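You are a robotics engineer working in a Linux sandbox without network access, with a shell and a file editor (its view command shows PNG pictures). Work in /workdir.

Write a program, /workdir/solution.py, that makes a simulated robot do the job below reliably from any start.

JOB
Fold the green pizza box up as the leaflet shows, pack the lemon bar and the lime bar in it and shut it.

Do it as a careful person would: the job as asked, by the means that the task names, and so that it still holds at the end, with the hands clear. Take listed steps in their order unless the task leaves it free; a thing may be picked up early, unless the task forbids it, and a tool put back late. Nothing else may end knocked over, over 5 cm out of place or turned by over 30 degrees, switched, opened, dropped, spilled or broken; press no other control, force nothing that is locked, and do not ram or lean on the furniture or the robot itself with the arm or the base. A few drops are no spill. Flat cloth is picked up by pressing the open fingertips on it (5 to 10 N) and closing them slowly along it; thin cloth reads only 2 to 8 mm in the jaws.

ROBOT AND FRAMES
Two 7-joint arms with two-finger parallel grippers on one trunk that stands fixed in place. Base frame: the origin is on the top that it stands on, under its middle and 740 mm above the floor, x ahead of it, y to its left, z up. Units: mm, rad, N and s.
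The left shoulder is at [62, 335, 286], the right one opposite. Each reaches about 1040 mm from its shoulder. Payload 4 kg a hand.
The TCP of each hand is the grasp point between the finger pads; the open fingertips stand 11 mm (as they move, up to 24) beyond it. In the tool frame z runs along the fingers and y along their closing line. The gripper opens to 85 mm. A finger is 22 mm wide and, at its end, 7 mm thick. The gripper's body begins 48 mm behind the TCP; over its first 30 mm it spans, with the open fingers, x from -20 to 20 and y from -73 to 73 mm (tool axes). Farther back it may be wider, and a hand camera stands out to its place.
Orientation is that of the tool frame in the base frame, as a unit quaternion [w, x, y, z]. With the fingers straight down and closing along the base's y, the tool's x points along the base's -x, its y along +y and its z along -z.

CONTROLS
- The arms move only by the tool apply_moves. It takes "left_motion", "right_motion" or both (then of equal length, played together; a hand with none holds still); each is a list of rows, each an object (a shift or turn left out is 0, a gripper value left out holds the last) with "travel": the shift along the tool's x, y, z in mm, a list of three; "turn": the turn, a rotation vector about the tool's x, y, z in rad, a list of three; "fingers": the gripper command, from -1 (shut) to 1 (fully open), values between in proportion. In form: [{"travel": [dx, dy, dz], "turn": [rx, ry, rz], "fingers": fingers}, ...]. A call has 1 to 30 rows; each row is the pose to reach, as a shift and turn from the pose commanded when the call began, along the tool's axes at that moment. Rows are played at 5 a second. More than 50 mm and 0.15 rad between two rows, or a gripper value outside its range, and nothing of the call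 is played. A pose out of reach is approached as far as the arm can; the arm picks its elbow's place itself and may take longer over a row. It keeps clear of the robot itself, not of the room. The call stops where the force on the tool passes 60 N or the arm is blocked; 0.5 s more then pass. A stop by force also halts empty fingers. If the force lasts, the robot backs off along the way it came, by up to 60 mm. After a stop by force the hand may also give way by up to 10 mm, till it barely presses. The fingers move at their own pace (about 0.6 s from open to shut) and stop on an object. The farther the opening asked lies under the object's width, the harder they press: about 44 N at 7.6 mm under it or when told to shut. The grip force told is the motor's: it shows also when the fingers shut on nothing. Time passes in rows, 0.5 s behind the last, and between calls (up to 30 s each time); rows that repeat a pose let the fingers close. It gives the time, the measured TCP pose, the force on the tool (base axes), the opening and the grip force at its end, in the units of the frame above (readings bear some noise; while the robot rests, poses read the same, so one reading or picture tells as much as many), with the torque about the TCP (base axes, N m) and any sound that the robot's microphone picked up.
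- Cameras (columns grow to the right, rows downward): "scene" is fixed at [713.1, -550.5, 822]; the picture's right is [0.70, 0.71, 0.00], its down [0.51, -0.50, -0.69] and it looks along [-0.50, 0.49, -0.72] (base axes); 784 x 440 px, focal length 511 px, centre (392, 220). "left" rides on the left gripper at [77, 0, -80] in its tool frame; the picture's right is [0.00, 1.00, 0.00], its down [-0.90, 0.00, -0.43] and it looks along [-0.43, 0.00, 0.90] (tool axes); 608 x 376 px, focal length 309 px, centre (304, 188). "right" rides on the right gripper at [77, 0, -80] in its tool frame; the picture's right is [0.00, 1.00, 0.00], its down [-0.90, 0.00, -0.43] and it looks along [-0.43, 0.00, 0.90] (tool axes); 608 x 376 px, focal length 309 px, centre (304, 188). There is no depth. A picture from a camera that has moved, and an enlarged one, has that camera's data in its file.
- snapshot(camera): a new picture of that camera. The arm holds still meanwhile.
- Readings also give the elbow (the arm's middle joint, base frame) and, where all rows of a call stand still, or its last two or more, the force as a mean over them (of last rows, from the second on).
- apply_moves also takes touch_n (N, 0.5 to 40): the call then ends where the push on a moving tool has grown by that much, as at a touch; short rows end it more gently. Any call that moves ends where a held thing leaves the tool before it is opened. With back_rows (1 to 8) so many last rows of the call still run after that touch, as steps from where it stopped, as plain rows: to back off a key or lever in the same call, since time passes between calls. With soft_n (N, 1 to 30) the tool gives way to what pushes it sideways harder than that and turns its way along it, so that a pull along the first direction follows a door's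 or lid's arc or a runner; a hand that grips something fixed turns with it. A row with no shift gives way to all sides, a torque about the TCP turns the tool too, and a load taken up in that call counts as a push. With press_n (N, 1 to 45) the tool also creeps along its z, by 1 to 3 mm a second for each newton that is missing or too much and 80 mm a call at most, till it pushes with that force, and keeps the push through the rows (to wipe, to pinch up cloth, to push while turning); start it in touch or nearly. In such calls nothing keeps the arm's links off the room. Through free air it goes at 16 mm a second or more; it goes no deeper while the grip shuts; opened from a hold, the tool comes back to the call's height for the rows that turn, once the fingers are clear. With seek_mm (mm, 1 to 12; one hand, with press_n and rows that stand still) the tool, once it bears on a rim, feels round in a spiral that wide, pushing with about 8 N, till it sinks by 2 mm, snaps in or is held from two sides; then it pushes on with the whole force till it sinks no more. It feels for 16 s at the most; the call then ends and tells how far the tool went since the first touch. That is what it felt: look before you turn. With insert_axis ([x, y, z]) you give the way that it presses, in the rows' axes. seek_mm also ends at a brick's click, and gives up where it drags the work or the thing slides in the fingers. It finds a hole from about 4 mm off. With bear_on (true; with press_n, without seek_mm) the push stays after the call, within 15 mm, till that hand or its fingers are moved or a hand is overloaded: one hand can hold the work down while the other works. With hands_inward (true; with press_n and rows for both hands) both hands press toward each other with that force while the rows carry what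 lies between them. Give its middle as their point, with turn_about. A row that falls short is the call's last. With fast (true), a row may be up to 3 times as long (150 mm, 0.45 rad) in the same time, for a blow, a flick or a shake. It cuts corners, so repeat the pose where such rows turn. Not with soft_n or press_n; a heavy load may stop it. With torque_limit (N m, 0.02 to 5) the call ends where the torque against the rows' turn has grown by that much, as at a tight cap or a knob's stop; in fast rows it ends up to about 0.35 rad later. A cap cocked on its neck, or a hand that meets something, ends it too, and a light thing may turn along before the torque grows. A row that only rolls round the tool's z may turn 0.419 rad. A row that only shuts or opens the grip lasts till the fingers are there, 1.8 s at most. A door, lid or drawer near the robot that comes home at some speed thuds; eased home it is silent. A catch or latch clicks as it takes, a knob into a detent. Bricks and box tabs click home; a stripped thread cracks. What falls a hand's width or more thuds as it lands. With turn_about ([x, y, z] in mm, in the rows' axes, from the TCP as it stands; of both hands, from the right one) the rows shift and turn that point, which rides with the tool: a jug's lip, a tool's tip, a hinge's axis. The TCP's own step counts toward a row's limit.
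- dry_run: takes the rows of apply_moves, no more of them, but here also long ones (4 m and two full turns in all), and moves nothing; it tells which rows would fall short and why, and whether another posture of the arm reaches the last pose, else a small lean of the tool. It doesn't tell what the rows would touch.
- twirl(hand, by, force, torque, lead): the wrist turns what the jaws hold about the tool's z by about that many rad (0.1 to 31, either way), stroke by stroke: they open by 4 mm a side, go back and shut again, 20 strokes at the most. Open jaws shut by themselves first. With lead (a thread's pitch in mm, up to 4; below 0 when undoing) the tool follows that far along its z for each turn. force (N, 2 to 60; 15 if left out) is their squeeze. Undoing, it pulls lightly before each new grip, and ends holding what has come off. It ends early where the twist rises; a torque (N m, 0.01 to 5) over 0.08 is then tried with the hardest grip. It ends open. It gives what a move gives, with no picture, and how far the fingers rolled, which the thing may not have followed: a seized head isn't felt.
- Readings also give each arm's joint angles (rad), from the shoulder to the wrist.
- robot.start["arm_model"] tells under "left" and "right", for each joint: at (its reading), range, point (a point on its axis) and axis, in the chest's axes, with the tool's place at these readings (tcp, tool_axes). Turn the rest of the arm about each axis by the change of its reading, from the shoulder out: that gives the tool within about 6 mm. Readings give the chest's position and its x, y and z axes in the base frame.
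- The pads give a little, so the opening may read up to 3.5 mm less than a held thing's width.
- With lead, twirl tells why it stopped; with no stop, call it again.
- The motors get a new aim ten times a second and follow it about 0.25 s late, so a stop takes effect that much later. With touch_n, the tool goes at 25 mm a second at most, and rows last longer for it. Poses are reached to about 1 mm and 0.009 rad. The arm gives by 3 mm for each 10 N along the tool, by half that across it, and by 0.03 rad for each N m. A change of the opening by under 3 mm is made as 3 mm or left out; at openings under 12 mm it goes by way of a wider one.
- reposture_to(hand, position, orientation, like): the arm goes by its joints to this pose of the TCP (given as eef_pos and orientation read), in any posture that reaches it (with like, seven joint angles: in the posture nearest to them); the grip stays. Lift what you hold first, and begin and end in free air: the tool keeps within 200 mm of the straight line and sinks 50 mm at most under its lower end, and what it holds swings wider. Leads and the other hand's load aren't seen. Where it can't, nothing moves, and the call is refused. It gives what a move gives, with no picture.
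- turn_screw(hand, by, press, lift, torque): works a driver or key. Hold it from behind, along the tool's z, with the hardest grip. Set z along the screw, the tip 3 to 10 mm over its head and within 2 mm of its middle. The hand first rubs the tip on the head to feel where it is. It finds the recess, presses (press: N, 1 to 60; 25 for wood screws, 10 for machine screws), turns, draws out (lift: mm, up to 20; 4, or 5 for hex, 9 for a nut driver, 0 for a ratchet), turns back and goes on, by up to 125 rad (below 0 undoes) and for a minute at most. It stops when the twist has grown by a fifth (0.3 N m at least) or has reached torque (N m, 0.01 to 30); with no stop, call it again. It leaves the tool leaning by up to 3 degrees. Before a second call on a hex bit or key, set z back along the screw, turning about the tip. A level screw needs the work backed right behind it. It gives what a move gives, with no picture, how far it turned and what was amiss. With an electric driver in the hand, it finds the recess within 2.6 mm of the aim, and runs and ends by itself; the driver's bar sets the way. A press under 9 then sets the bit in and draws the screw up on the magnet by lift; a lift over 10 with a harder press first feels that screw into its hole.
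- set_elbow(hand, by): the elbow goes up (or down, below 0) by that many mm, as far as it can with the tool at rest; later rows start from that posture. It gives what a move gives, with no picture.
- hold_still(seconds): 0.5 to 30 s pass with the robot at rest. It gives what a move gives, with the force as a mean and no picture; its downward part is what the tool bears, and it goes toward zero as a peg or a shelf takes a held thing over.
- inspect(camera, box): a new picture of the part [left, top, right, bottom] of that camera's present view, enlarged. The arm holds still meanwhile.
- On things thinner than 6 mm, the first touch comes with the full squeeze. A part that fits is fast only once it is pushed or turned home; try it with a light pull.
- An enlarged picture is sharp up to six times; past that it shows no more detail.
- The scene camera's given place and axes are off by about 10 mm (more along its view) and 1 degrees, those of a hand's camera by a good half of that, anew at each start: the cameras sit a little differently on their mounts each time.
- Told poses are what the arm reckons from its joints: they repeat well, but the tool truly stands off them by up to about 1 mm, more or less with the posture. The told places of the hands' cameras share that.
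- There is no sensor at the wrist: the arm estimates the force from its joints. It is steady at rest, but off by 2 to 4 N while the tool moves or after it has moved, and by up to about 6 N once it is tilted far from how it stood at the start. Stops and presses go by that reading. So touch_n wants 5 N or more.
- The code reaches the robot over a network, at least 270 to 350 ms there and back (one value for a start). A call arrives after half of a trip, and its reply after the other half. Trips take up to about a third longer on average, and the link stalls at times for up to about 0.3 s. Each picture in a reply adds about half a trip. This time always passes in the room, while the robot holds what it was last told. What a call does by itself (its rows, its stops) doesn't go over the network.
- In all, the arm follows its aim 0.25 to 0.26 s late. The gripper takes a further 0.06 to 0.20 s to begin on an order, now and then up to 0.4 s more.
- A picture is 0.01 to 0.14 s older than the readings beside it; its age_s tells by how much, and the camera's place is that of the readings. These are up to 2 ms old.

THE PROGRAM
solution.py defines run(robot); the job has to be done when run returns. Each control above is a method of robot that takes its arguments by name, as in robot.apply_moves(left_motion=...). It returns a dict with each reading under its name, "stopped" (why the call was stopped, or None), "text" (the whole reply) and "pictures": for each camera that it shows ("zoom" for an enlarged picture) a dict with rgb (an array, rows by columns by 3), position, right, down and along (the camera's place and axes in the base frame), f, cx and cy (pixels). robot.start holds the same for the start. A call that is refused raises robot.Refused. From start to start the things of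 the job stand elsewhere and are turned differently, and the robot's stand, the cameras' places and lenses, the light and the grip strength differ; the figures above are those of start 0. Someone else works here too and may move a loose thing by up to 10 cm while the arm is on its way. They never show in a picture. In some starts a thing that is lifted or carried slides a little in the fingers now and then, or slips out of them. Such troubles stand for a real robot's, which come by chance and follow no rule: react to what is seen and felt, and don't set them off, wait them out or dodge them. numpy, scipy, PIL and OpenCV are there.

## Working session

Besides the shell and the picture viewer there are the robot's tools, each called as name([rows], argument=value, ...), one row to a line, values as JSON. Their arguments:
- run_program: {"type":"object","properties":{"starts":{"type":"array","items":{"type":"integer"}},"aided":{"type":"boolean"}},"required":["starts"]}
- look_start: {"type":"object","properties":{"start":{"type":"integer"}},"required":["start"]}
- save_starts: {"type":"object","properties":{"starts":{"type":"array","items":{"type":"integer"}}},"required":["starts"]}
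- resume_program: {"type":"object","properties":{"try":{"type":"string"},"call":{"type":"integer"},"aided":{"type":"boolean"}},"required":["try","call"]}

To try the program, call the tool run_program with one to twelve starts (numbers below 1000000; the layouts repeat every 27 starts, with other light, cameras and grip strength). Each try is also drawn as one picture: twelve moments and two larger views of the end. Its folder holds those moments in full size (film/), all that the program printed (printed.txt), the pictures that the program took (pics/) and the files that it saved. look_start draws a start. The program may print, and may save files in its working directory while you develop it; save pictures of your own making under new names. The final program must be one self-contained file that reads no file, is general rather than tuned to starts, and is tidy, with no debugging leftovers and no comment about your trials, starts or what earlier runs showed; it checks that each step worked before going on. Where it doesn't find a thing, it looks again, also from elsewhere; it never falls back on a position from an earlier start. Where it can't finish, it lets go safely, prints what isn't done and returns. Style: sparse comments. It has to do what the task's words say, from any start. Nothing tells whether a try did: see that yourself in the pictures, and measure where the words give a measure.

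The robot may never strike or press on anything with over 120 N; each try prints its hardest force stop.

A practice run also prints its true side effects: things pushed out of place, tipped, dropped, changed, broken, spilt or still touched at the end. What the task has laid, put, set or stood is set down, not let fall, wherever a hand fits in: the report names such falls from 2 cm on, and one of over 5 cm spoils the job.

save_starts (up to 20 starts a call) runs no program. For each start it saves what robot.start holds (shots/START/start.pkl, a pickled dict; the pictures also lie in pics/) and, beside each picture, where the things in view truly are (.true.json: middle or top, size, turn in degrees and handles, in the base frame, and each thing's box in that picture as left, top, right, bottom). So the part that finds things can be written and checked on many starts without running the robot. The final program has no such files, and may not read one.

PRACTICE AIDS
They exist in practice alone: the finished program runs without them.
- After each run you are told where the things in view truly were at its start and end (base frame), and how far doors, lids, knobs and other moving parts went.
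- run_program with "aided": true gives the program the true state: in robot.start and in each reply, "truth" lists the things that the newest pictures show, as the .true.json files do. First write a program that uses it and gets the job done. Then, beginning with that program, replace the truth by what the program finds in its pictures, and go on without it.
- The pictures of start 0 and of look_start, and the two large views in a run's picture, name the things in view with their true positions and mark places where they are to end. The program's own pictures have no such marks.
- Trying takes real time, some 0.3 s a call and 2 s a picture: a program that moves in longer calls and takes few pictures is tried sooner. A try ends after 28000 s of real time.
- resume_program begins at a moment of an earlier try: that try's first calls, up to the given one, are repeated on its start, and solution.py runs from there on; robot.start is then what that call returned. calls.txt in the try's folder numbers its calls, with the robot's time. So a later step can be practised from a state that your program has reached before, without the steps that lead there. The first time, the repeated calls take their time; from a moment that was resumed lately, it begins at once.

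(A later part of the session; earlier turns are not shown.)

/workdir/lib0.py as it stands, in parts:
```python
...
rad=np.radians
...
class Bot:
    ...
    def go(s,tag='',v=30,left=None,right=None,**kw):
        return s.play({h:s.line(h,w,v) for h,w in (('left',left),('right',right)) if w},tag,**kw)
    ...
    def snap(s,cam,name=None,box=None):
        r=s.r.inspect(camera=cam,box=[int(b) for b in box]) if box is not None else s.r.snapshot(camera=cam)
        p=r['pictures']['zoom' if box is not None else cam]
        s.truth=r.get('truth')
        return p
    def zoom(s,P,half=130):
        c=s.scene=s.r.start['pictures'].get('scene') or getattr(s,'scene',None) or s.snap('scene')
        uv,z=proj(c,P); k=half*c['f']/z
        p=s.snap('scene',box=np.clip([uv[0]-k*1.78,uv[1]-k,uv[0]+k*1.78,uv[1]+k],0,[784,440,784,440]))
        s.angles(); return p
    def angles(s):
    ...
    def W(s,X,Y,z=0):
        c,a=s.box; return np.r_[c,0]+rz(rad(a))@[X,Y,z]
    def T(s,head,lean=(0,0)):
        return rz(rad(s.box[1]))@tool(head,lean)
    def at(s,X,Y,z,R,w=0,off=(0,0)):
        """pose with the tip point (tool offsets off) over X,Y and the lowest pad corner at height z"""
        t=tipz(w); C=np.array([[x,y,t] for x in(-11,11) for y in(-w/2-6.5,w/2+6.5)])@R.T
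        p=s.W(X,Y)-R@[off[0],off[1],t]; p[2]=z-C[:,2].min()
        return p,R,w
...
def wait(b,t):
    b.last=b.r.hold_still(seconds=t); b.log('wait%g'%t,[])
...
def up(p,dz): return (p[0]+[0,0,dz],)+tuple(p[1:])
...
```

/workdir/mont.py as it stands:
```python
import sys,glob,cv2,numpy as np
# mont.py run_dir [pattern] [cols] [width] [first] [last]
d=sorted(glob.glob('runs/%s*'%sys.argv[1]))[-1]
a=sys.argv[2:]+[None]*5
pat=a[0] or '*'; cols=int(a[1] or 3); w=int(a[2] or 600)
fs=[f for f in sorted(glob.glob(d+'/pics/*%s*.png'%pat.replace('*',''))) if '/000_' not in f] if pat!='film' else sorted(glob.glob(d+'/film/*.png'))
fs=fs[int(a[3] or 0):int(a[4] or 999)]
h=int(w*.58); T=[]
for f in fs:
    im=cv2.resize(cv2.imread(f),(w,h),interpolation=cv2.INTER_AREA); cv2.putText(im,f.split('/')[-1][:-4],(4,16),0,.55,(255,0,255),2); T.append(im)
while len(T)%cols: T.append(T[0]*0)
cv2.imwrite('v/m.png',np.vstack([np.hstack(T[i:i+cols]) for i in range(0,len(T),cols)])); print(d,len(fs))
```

View /workdir/start0/pics/000_scene.png

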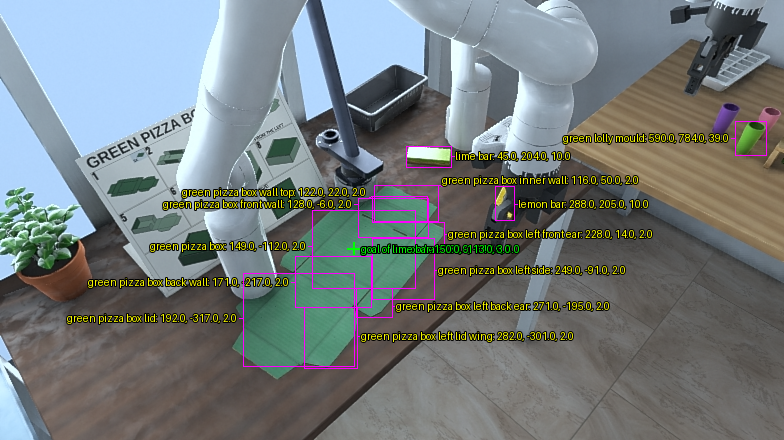

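View /workdir/v/leaf.png

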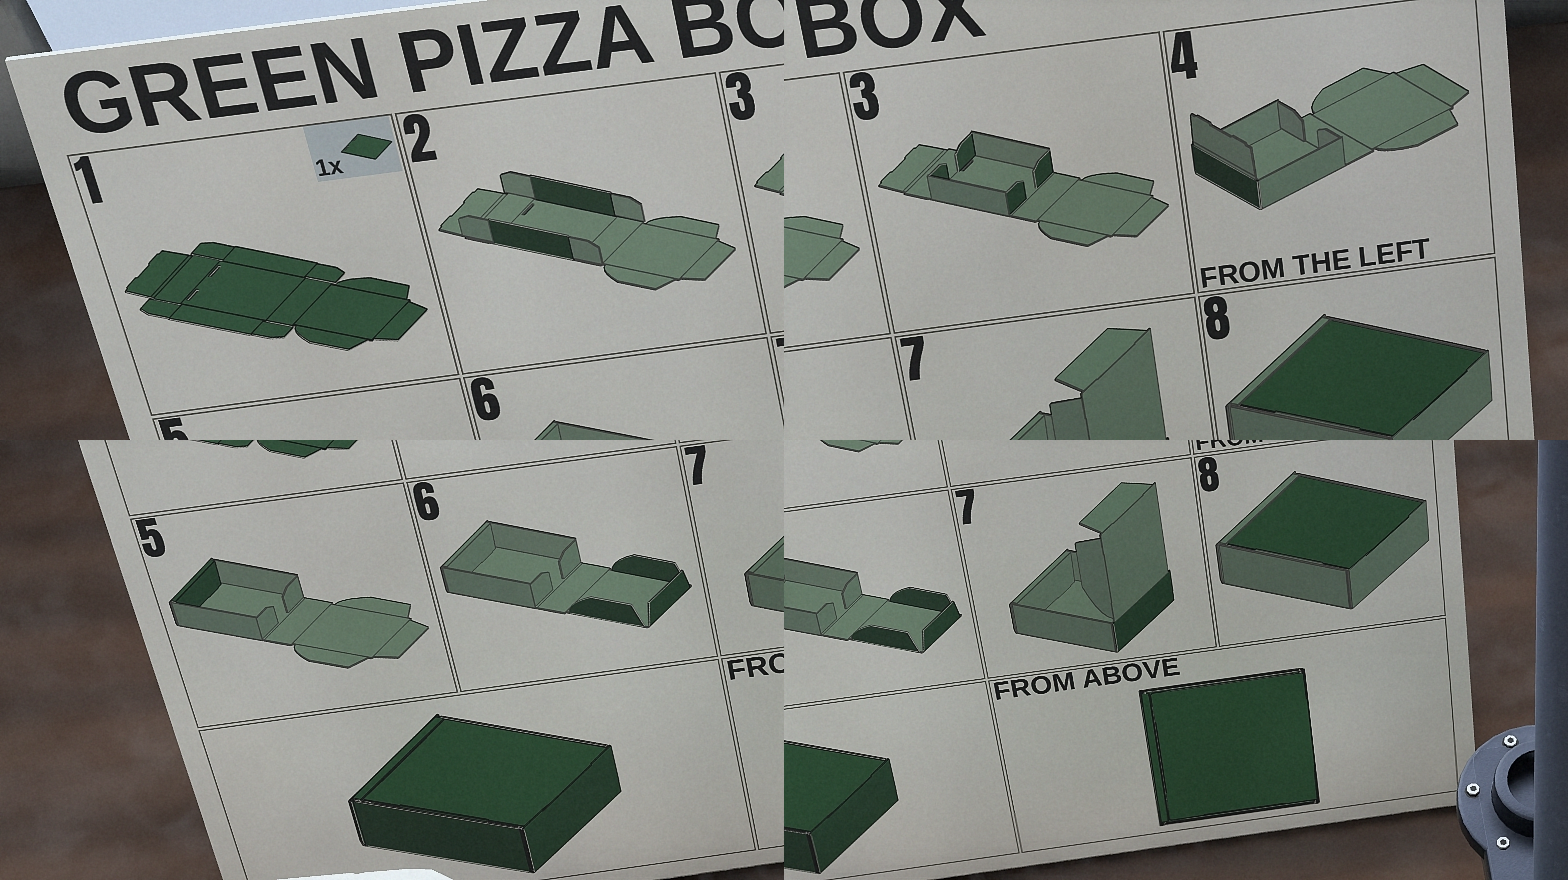

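View /workdir/runs/056_start26/film/11_499s.png

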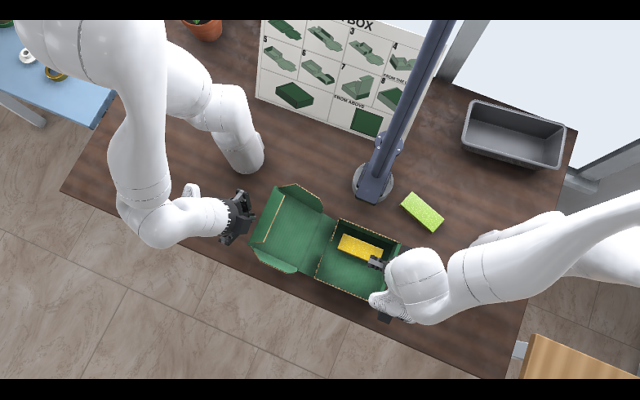

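```bash
cd /workdir && cat > e43.py <<'EOF'
def run(robot):
    b=Bot(robot); b.snap('scene'); b.angles(); b.box=b.tbox
    def pt(bw,L,s=122,n=24):
        a,c=rad(bw),rad(bw+L)
        return 81.5+51*np.cos(a)+s*np.cos(c)-n*np.sin(c),1.5+51*np.sin(a)+s*np.sin(c)+n*np.cos(c)
    RN=b.T(180,(12,0)); RF=b.T(180,(-12,0))
    N=lambda X,Y,z:(b.W(X,Y,z)-RN@[11,0,24],RN,0)
    F=lambda X,Y,z:(b.W(-X,Y,z)-RF@[-11,0,24],RF,0)
    Y,z=pt(40,0)
    b.go('to',left=[N(60,-60,150),N(110,60,150),N(110,Y,z)],right=[(b.cmd['right'][0]+[30,-20,10],),F(115,280,130),F(110,Y,z)])
    b.zoom(b.W(0,80,80),160)
    both=lambda tag,v,way,**k:b.go(tag,v=v,left=[N(*w) for w in way],right=[F(*w) for w in way],**k)
    both('in',8,[(66,Y,z)])
    b.zoom(b.W(0,80,80),160)
    both('bw',12,[(66,*pt(a,0)) for a in (50,60,70)])
    both('bw',12,[(66,*pt(a,L)) for a,L in ((80,5),(88,10),(90,20))])
    def Q(L,dy): Y,z=pt(90,L); return 66,Y-dy,z
    both('lid',10,[Q(28,5),Q(36,10)])
    b.zoom(b.W(0,30,80),160)
    both('lid',10,[Q(44,12),Q(52,12)])
    both('lid',10,[Q(60,12),Q(68,12)])
    both('lid',10,[Q(76,12)]); wait(b,5)
    b.zoom(b.W(0,0,60),160)
    _,Y,z=Q(76,12)
    both('off',8,[(95,Y,z)]); wait(b,3)
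    b.zoom(b.W(0,0,60),160)
    both('up',20,[(95,Y,z+50)])
EOF
cat lib0.py e43.py > solution.py
```

```text
(no output)
```

resume_program(try="056_start26", call=221, aided=true)

```text
start 26: the program ran to its end; ended at 533 s after 19 calls; force stops 0; side effects: lemon bar broken; picture: runs/057_start26/film.png
truly, at the start (base frame, mm): green pizza box middle [203.0, -123.0, 2.0], turned 179.0 degrees; lemon bar middle [242.0, 140.0, 10.0], turned -119.0 degrees; green pizza box inside top [203.0, -125.0, 3.0], turned 179.0 degrees; lime bar middle [19.0, 144.0, 10.0], turned 160.0 degrees; green pizza box left back ear middle [303.0, -231.0, 2.0], turned to 0.0 degrees (shut 90.0, open 0.0); green pizza box left lid wing middle [291.0, -337.0, 2.0], turned to 0.0 degrees (shut 90.0, open 0.0); green pizza box left front ear middle [307.0, -17.0, 2.0], turned to -0.0 degrees (shut 90.0, open 0.0); green pizza box left side middle [305.0, -125.0, 2.0], turned to -0.0 degrees (shut 90.0, open 0.0); green pizza box lid middle [200.0, -332.0, 2.0], turned to 0.0 degrees (shut 90.0, open 0.0); green pizza box back wall middle [201.0, -230.0, 2.0], turned to -0.0 degrees (shut 90.0, open 0.0); green pizza box inner wall middle [206.0, 42.0, 2.0], turned to 0.0 degrees (shut 90.0, open 0.0); green pizza box lid flap middle [198.0, -429.0, 2.0], turned to 0.0 degrees (shut 90.0, open 0.0); green pizza box wall top middle [205.0, 13.0, 2.0], turned to -0.0 degrees (shut 90.0, open 0.0); green pizza box front wall middle [205.0, -16.0, 2.0], turned to -0.0 degrees (shut 90.0, open 0.0); green pizza box right lid wing middle [108.0, -334.0, 2.0], turned to 0.0 degrees (shut 90.0, open 0.0); green pizza box right back ear middle [99.0, -228.0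, 2.0], turned to 0.0 degrees (shut 90.0, open 0.0)
truly, at the end (base frame, mm): green pizza box middle [201.0, 48.0, 2.0], turned -179.0 degrees; lemon bar middle [169.0, 47.0, 13.0], turned -179.0 degrees; green pizza box inside top [201.0, 46.0, 3.0], turned -179.0 degrees; lime bar middle [19.0, 144.0, 10.0], turned 160.0 degrees; green pizza box left lid wing middle [274.0, 45.0, 79.0], turned to 86.8 degrees (shut 90.0, open 0.0); green pizza box right lid wing middle [128.0, 44.0, 79.0], turned to 87.3 degrees (shut 90.0, open 0.0); green pizza box lid flap middle [201.0, 103.0, 115.0], turned to 101.2 degrees (shut 90.0, open 0.0); green pizza box right side middle [124.0, 47.0, 27.0], turned to 89.4 degrees (shut 90.0, open 0.0); green pizza box left side middle [278.0, 48.0, 27.0], turned to 88.8 degrees (shut 90.0, open 0.0); green pizza box right front ear middle [153.0, 125.0, 27.0], turned to 89.6 degrees (shut 90.0, open 0.0); green pizza box lid middle [201.0, 31.0, 93.0], turned to 57.3 degrees (shut 90.0, open 0.0); green pizza box wall top middle [200.0, 126.0, 53.0], turned to 79.4 degrees (shut 90.0, open 0.0); green pizza box inner wall middle [200.0, 122.0, 29.0], turned to 99.6 degrees (shut 90.0, open 0.0); green pizza box front wall middle [200.0, 129.0, 27.0], turned to 89.5 degrees (shut 90.0, open 0.0); green pizza box right back ear middle [154.0, -29.0, 27.0], turned to 93.6 degrees (shut 90.0, open 0.0); green pizza box left back ear middle [251.0, -30.0, 28.0], turned to 90.0 degrees (shut 90.0, open 0.0)
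truly, parts that move: green pizza box left back ear turns from 90 (shut) to 0 (open) degrees: 0 at the start, 0 to 90.1 on the way, 90 at the end; green pizza box left lid wing turns from 90 (shut) to 0 (open) degrees: 0 at the start, -0.1 to 104.5 on the way, 86.8 at the end; green pizza box left front ear turns from 90 (shut) to 0 (open) degrees: -0 at the start, -0 to 89.6 on the way, 89.6 at the end; green pizza box left side turns from 90 (shut) to 0 (open) degrees: -0 at the start, -0 to 88.9 on the way, 88.8 at the end; green pizza box lid turns from 90 (shut) to 0 (open) degrees: 0 at the start, -0.7 to 57.8 on the way, 57.3 at the end; green pizza box back wall turns from 90 (shut) to 0 (open) degrees: -0 at the start, -0.2 to 90.5 on the way, 90.5 at the end; green pizza box inner wall turns from 90 (shut) to 0 (open) degrees: 0 at the start, 0 to 99.8 on the way, 99.6 at the end; green pizza box lid flap turns from 90 (shut) to 0 (open) degrees: 0 at the start, 0 to 172 on the way, 101.2 at the end
      T: pizza box=[200, 37, 2]y-180 lemon bar=[168, 36, 13]y-179 lime bar=[19, 144, 10]y160 LF=101 WT=79 IW=100 FW=90 RFE=90 LLW=60 RLW=62 RS=89 LS=89 RBE=94 BW=40
      T: LBE=86
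      T: LFE=90
[507] in |L e(-2 -1 0) w0 F(-4 -1 -1) |R e(2 0 0) w0 F(4 -2 2)
      T: pizza box=[199, 37, 2]y-180 lemon bar=[167, 36, 13]y-180 RLW=101 LLW=100 BW=39
[510] bw |L e(-1 -1 0) w0 F(-3 0 -1) |R e(1 0 1) w0 F(4 -3 -1)
      T: pizza box=[199, 42, 2]y-180 lemon bar=[167, 41, 13]y-180 RLW=103 L=3 LBE=88 BW=65
[512] bw |L e(0 0 0) w0 F(-2 -1 -1) |R e(2 0 2) w0 F(0 -1 3)
      T: lemon bar=[168, 41, 13]y-180 LLW=98 L=12 LBE=90 BW=91
[514] lid |L e(0 0 0) w0 F(-2 -3 0) |R e(2 -1 1) w0 F(3 -3 1)
      T: pizza box=[199, 49, 2]y-180 lemon bar=[168, 48, 13]y-180 RLW=102 L=27
[516] lid |L e(-1 0 0) w0 F(-1 -1 0) |R e(2 0 1) w0 F(1 -1 1)
      T: pizza box=[200, 50, 2]y-180 lemon bar=[168, 49, 13]y-179 RLW=100 LLW=97 L=43
[518] lid |L e(-1 -1 0) w0 F(-2 0 0) |R e(1 0 1) w0 F(0 2 2)
      T: pizza box=[201, 49, 2]y-179 lemon bar=[169, 48, 13]y-179 LLW=98 RLW=99 L=58
[519] lid |L e(-1 0 0) w0 F(-1 -1 0) |R e(1 0 1) w0 F(0 0 2)
      T: pizza box=[200, 48, 2]y-179 lemon bar=[168, 47, 13]y-179 LLW=93 RLW=94
[525] wait5 |L F(-1 -1 0) |R F(0 0 2)
      T: LLW=92
[527] off |L e(0 0 0) w0 F(1 0 0) |R e(1 0 1) w0 F(-4 0 0)
      T: pizza box=[201, 48, 2]y-179 lemon bar=[169, 47, 13]y-179 LLW=87 RLW=87 L=57
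[531] wait3 |L F(1 0 0) |R F(-4 -1 0)
[533] up |L e(0 0 0) w0 F(0 0 -2) |R e(1 0 1) w0 F(-2 -1 0)
```

```bash
cd /workdir && ls runs/057_start26/pics | head -20 && python3 mont.py 057_start26 zoom 3 520 && echo ok
```

```text
281_scene.json
281_scene.png
283_scene.json
283_scene.png
284_zoom.json
284_zoom.png
286_zoom.json
286_zoom.png
290_zoom.json
290_zoom.png
295_zoom.json
295_zoom.png
299_zoom.json
299_zoom.png
runs/057_start26 5
ok
```

View /workdir/v/m.png

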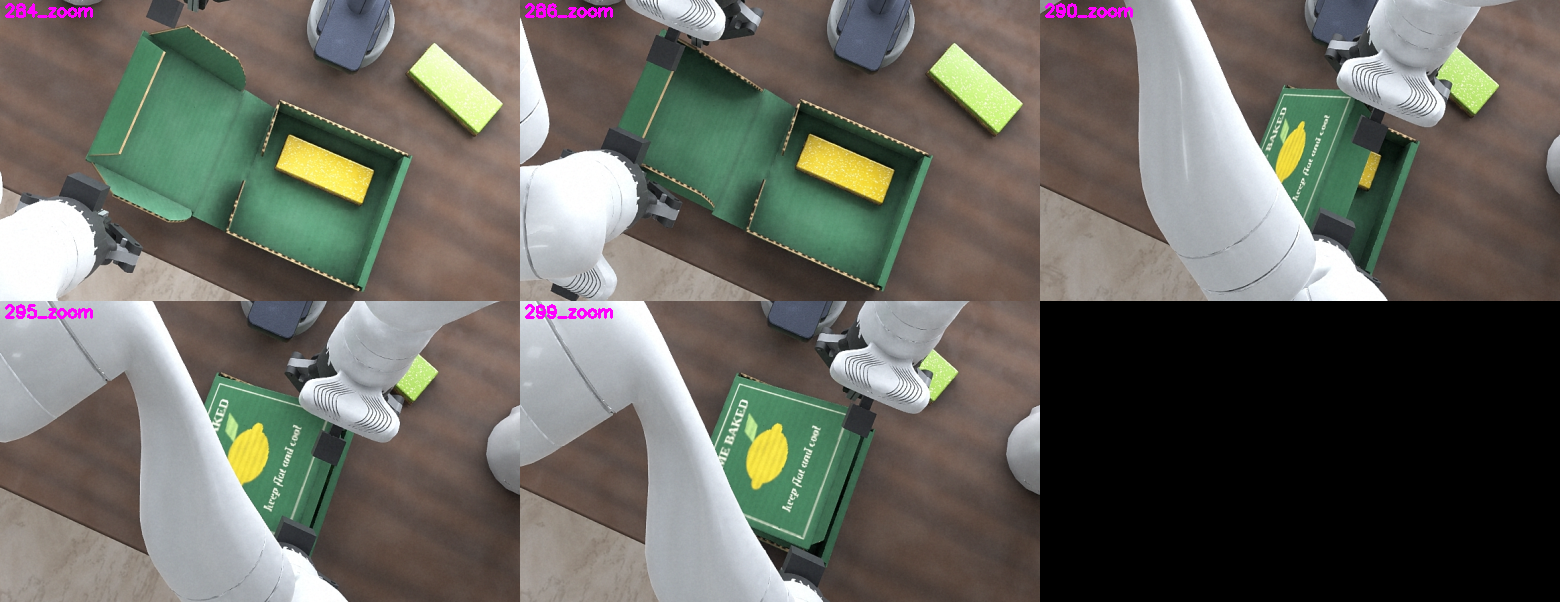

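```bash
cd /workdir && tail -1 runs/057_start26/calls.txt && cat > e44.py <<'EOF'
def run(robot):
    b=Bot(robot); b.snap('scene'); b.angles(); b.box=b.tbox
    R2=b.T(180,(-12,0))
    P2=lambda u,z:b.at(-20,81.5+u,z,R2,0)
    Q=lambda A:[P2(-r*np.sin(rad(a))+1.5*np.cos(rad(a))-6.5*(a<85),52.5+r*np.cos(rad(a))+1.5*np.sin(rad(a))) for a,r in A]
    b.go('to',left=[(b.cmd['left'][0]+[20,120,40],)],right=[(b.cmd['right'][0]+[0,0,50],),up(Q([(50,122)])[0],30),Q([(52,122)])[0]])
    for a in (62,70,76,82,87,90,92):
        b.go('shut',v=10,right=Q([(a,122)]),touch_n=20)
    wait(b,5)
    b.go('off',v=5,right=Q([(85,122),(80,122)]))
    b.go('off',v=15,right=Q([(70,122),(50,130)])); wait(b,5); wait(b,20)
    b.go('off',right=[([300,-200,200],)])
    b.zoom(b.W(0,0,40),120)
EOF
cat lib0.py e44.py > solution.py
```

```text
240 532.7 s apply_moves
```

resume_program(try="057_start26", call=240, aided=true)

```text
start 26: the program crashed; ended at 537 s after 2 calls; force stops 0; side effects: lemon bar broken; picture: runs/058_start26/film.png
truly, at the start (base frame, mm): green pizza box middle [203.0, -123.0, 2.0], turned 179.0 degrees; lemon bar middle [242.0, 140.0, 10.0], turned -119.0 degrees; green pizza box inside top [203.0, -125.0, 3.0], turned 179.0 degrees; lime bar middle [19.0, 144.0, 10.0], turned 160.0 degrees; green pizza box left back ear middle [303.0, -231.0, 2.0], turned to 0.0 degrees (shut 90.0, open 0.0); green pizza box left lid wing middle [291.0, -337.0, 2.0], turned to 0.0 degrees (shut 90.0, open 0.0); green pizza box left front ear middle [307.0, -17.0, 2.0], turned to -0.0 degrees (shut 90.0, open 0.0); green pizza box left side middle [305.0, -125.0, 2.0], turned to -0.0 degrees (shut 90.0, open 0.0); green pizza box lid middle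 [200.0, -332.0, 2.0], turned to 0.0 degrees (shut 90.0, open 0.0); green pizza box back wall middle [201.0, -230.0, 2.0], turned to -0.0 degrees (shut 90.0, open 0.0); green pizza box inner wall middle [206.0, 42.0, 2.0], turned to 0.0 degrees (shut 90.0, open 0.0); green pizza box lid flap middle [198.0, -429.0, 2.0], turned to 0.0 degrees (shut 90.0, open 0.0); green pizza box wall top middle [205.0, 13.0, 2.0], turned to -0.0 degrees (shut 90.0, open 0.0); green pizza box front wall middle [205.0, -16.0, 2.0], turned to -0.0 degrees (shut 90.0, open 0.0); green pizza box right lid wing middle [108.0, -334.0, 2.0], turned to 0.0 degrees (shut 90.0, open 0.0); green pizza box right back ear middle [99.0, -228.0, 2.0], turned to 0.0 degrees (shut 90.0, open 0.0)
truly, at the end (base frame, mm): green pizza box middle [201.0, 48.0, 2.0], turned -179.0 degrees; lemon bar middle [169.0, 47.0, 13.0], turned -179.0 degrees; green pizza box inside top [201.0, 46.0, 3.0], turned -179.0 degrees; lime bar middle [19.0, 144.0, 10.0], turned 160.0 degrees; green pizza box lid flap middle [201.0, 103.0, 115.0], turned to 101.2 degrees (shut 90.0, open 0.0); green pizza box left lid wing middle [274.0, 45.0, 79.0], turned to 86.8 degrees (shut 90.0, open 0.0); green pizza box lid middle [201.0, 31.0, 93.0], turned to 57.3 degrees (shut 90.0, open 0.0); green pizza box wall top middle [200.0, 126.0, 53.0], turned to 79.4 degrees (shut 90.0, open 0.0); green pizza box left side middle [278.0, 48.0, 27.0], turned to 88.8 degrees (shut 90.0, open 0.0); green pizza box left front ear middle [248.0, 127.0, 28.0], turned to 89.6 degrees (shut 90.0, open 0.0); green pizza box front wall middle [200.0, 129.0, 27.0], turned to 89.5 degrees (shut 90.0, open 0.0); green pizza box inner wall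 middle [200.0, 122.0, 29.0], turned to 99.6 degrees (shut 90.0, open 0.0); green pizza box right side middle [124.0, 47.0, 27.0], turned to 89.4 degrees (shut 90.0, open 0.0); green pizza box left back ear middle [251.0, -30.0, 28.0], turned to 90.0 degrees (shut 90.0, open 0.0); green pizza box back wall middle [202.0, -34.0, 27.0], turned to 90.5 degrees (shut 90.0, open 0.0); green pizza box right back ear middle [154.0, -29.0, 27.0], turned to 93.6 degrees (shut 90.0, open 0.0)
truly, parts that move: green pizza box left back ear turns from 90 (shut) to 0 (open) degrees: 0 at the start, 0 to 90.1 on the way, 90 at the end; green pizza box left lid wing turns from 90 (shut) to 0 (open) degrees: 0 at the start, 0 to 100.3 on the way, 86.8 at the end; green pizza box left front ear turns from 90 (shut) to 0 (open) degrees: -0 at the start, -0 to 89.6 on the way, 89.6 at the end; green pizza box left side turns from 90 (shut) to 0 (open) degrees: -0 at the start, -0 to 88.8 on the way, 88.8 at the end; green pizza box lid turns from 90 (shut) to 0 (open) degrees: 0 at the start, 0 to 57.8 on the way, 57.3 at the end; green pizza box back wall turns from 90 (shut) to 0 (open) degrees: -0 at the start, -0 to 90.5 on the way, 90.5 at the end; green pizza box inner wall turns from 90 (shut) to 0 (open) degrees: 0 at the start, 0 to 99.6 on the way, 99.6 at the end; green pizza box lid flap turns from 90 (shut) to 0 (open) degrees: 0 at the start, 0 to 101.3 on the way, 101.2 at the end
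      T: pizza box=[201, 48, 2]y-179 lemon bar=[169, 47, 13]y-179 lime bar=[19, 144, 10]y160 LLW=87 RLW=87 LF=101 LS=89 RS=89 LFE=90 L=57 WT=79 IW=100 FW=90 RBE=94 LBE=90
      T: BW=91
[537] to |L e(-5 -34 -10) w0 F(0 -3 -1) |R e(43 10 30) w0 F(0 0 -1) left hand out of reach, approached as far as the arm can: row 4 (row 4: joint 4 at its end (1 is at the shoulder); short by 10.0 mm and 0.0 rad)
{'left': ([0.138, 0.429, -1.913, 2.536, 0.709, 1.005, -2.567], [229.9, 319.9, 670.9]), 'right': ([0.871, 0.555, -0.171, 1.545, -0.096, 1.157, -0.974], [207.0, -164.0, 644.1])}
Traceback (most recent call last):
  File "solution.py", line 231, in run
    b.go('to',left=[(b.cmd['left'][0]+[20,120,40],)],right=[(b.cmd['right'][0]+[0,0,50],),up(Q([(50,122)])[0],30),Q([(52,122)])[0]])
    ~~~~^^^^^^^^^^^^^^^^^^^^^^^^^^^^^^^^^^^^^^^^^^^^^^^^^^^^^^^^^^^^^^^^^^^^^^^^^^^^^^^^^^^^^^^^^^^^^^^^^^^^^^^^^^^^^^^^^^^^^^^^^^^^
  File "solution.py", line 113, in go
    return s.play({h:s.line(h,w,v) for h,w in (('left',left),('right',right)) if w},tag,**kw)
           ~~~~~~^^^^^^^^^^^^^^^^^^^^^^^^^^^^^^^^^^^^^^^^^^^^^^^^^^^^^^^^^^^^^^^^^^^^^^^^^^^^
  File "solution.py", line 85, in play
    print({h:(s.last[h+'_joint angles'],s.last[h+'_elbow']) for h in HANDS}); raise Short()
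                                                                              ^^^^^^^^^^^^^
<run_path>.Short
```

```bash
cd /workdir && sed -i "s/left=\[(b.cmd\['left'\]\[0\]+\[20,120,40\],)\]/left=[(b.cmd['left'][0]+[0,0,100],),(b.cmd['left'][0]+[0,60,130],)]/" e44.py && cat lib0.py e44.py > solution.py
```

```text
(no output)
```

resume_program(try="057_start26", call=240, aided=true)

```text
start 26: the program ran to its end; ended at 584 s after 17 calls; force stops 0; side effects: lemon bar broken; picture: runs/059_start26/film.png
truly, at the start (base frame, mm): green pizza box middle [203.0, -123.0, 2.0], turned 179.0 degrees; lemon bar middle [242.0, 140.0, 10.0], turned -119.0 degrees; green pizza box inside top [203.0, -125.0, 3.0], turned 179.0 degrees; lime bar middle [19.0, 144.0, 10.0], turned 160.0 degrees; green pizza box left back ear middle [303.0, -231.0, 2.0], turned to 0.0 degrees (shut 90.0, open 0.0); green pizza box left lid wing middle [291.0, -337.0, 2.0], turned to 0.0 degrees (shut 90.0, open 0.0); green pizza box left front ear middle [307.0, -17.0, 2.0], turned to -0.0 degrees (shut 90.0, open 0.0); green pizza box left side middle [305.0, -125.0, 2.0], turned to -0.0 degrees (shut 90.0, open 0.0); green pizza box lid middle [200.0, -332.0, 2.0], turned to 0.0 degrees (shut 90.0, open 0.0); green pizza box back wall middle [201.0, -230.0, 2.0], turned to -0.0 degrees (shut 90.0, open 0.0); green pizza box inner wall middle [206.0, 42.0, 2.0], turned to 0.0 degrees (shut 90.0, open 0.0); green pizza box lid flap middle [198.0, -429.0, 2.0], turned to 0.0 degrees (shut 90.0, open 0.0); green pizza box wall top middle [205.0, 13.0, 2.0], turned to -0.0 degrees (shut 90.0, open 0.0); green pizza box front wall middle [205.0, -16.0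, 2.0], turned to -0.0 degrees (shut 90.0, open 0.0); green pizza box right lid wing middle [108.0, -334.0, 2.0], turned to 0.0 degrees (shut 90.0, open 0.0); green pizza box right back ear middle [99.0, -228.0, 2.0], turned to 0.0 degrees (shut 90.0, open 0.0)
truly, at the end (base frame, mm): green pizza box middle [202.0, 50.0, 2.0], turned -179.0 degrees; green pizza box inside top [202.0, 48.0, 3.0], turned -179.0 degrees; lime bar middle [19.0, 144.0, 10.0], turned 160.0 degrees; green pizza box wall top middle [200.0, 128.0, 53.0], turned to 79.4 degrees (shut 90.0, open 0.0); green pizza box right front ear middle [153.0, 127.0, 27.0], turned to 89.6 degrees (shut 90.0, open 0.0); green pizza box left back ear middle [252.0, -27.0, 27.0], turned to 90.0 degrees (shut 90.0, open 0.0); green pizza box right lid wing middle [129.0, 46.0, 30.0], turned to 87.9 degrees (shut 90.0, open 0.0); green pizza box right side middle [125.0, 48.0, 27.0], turned to 89.5 degrees (shut 90.0, open 0.0); green pizza box inner wall middle [200.0, 124.0, 29.0], turned to 99.7 degrees (shut 90.0, open 0.0); green pizza box front wall middle [200.0, 131.0, 27.0], turned to 89.5 degrees (shut 90.0, open 0.0); green pizza box back wall middle [204.0, -32.0, 27.0], turned to 90.5 degrees (shut 90.0, open 0.0); green pizza box lid flap middle [200.0, 117.0, 27.0], turned to 101.0 degrees (shut 90.0, open 0.0); green pizza box lid middle [202.0, 45.0, 50.0], turned to 91.5 degrees (shut 90.0, open 0.0); green pizza box left front ear middle [247.0, 129.0, 27.0], turned to 89.6 degrees (shut 90.0, open 0.0); green pizza box left lid wing middle [275.0, 50.0, 30.0], turned to 87.9 degrees (shut 90.0, open 0.0); green pizza box left side middle [279.0, 52.0, 27.0], turned to 89.4 degrees (shut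 90.0, open 0.0)
truly, parts that move: green pizza box left back ear turns from 90 (shut) to 0 (open) degrees: 0 at the start, 0 to 90.1 on the way, 90 at the end; green pizza box left lid wing turns from 90 (shut) to 0 (open) degrees: 0 at the start, 0 to 87.9 on the way, 87.9 at the end; green pizza box left front ear turns from 90 (shut) to 0 (open) degrees: -0 at the start, -0 to 89.6 on the way, 89.6 at the end; green pizza box left side turns from 90 (shut) to 0 (open) degrees: -0 at the start, -0 to 89.4 on the way, 89.4 at the end; green pizza box lid turns from 90 (shut) to 0 (open) degrees: 0 at the start, 0 to 91.5 on the way, 91.5 at the end; green pizza box back wall turns from 90 (shut) to 0 (open) degrees: -0 at the start, -0 to 90.5 on the way, 90.5 at the end; green pizza box inner wall turns from 90 (shut) to 0 (open) degrees: 0 at the start, 0 to 99.7 on the way, 99.7 at the end; green pizza box lid flap turns from 90 (shut) to 0 (open) degrees: 0 at the start, 0 to 101.2 on the way, 101 at the end
      T: pizza box=[201, 48, 2]y-179 lemon bar=[169, 47, 13]y-179 lime bar=[19, 144, 10]y160 LLW=87 RLW=87 LF=101 LS=89 RS=89 RFE=90 L=57 WT=79 IW=100 FW=90 LBE=90 BW=91
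[537] shut |L F(0 -1 -1) |R e(0 0 0) w0 F(-1 -2 2)
      T: pizza box=[202, 49, 2]y-179 lemon bar=[169, 48, 13]y-179 L=63
[539] shut |L F(0 -1 -1) |R e(0 -1 1) w0 F(-1 -2 2)
      T: lemon bar=[170, 48, 13]y-179 L=70 RLW=88
[540] shut |L F(0 -1 -1) |R e(1 0 0) w0 F(-2 0 4)
      T: pizza box=[202, 50, 2]y-179 lemon bar=[170, 48, 13]y-178 L=76
[541] shut |L F(0 -1 -1) |R e(0 0 0) w0 F(-1 0 4)
      T: L=82 LLW=88
[542] shut |L F(0 -1 -1) |R e(0 0 0) w0 F(-2 0 3)
      T: L=86
[544] shut |L F(0 -1 -1) |R e(0 0 0) w0 F(0 1 4)
      T: L=89
[544] shut |L F(0 -1 -1) |R e(0 0 1) w0 F(-1 -1 5)
      T: L=91
[550] wait5 |L F(0 -1 -1) |R F(-1 0 4)
      T: L=92 RS=90
[552] off |L F(0 -1 -1) |R e(0 0 -1) w0 F(-2 -1 -2)
[554] off |L F(0 -1 -1) |R e(1 -1 -1) w0 F(-3 -1 0)
[560] wait5 |L F(0 -1 -1) |R F(-3 -1 0)
[581] wait20 |L F(0 -1 -1) |R F(-3 -1 0)
[583] off |L F(0 -1 -1) |R e(1 -1 -2) w0 F(-3 0 0)
      T: LFE=90
```

```bash
cd /workdir
ls runs/059_start26/pics | tail -2
```

```text
320_zoom.json
320_zoom.png
```

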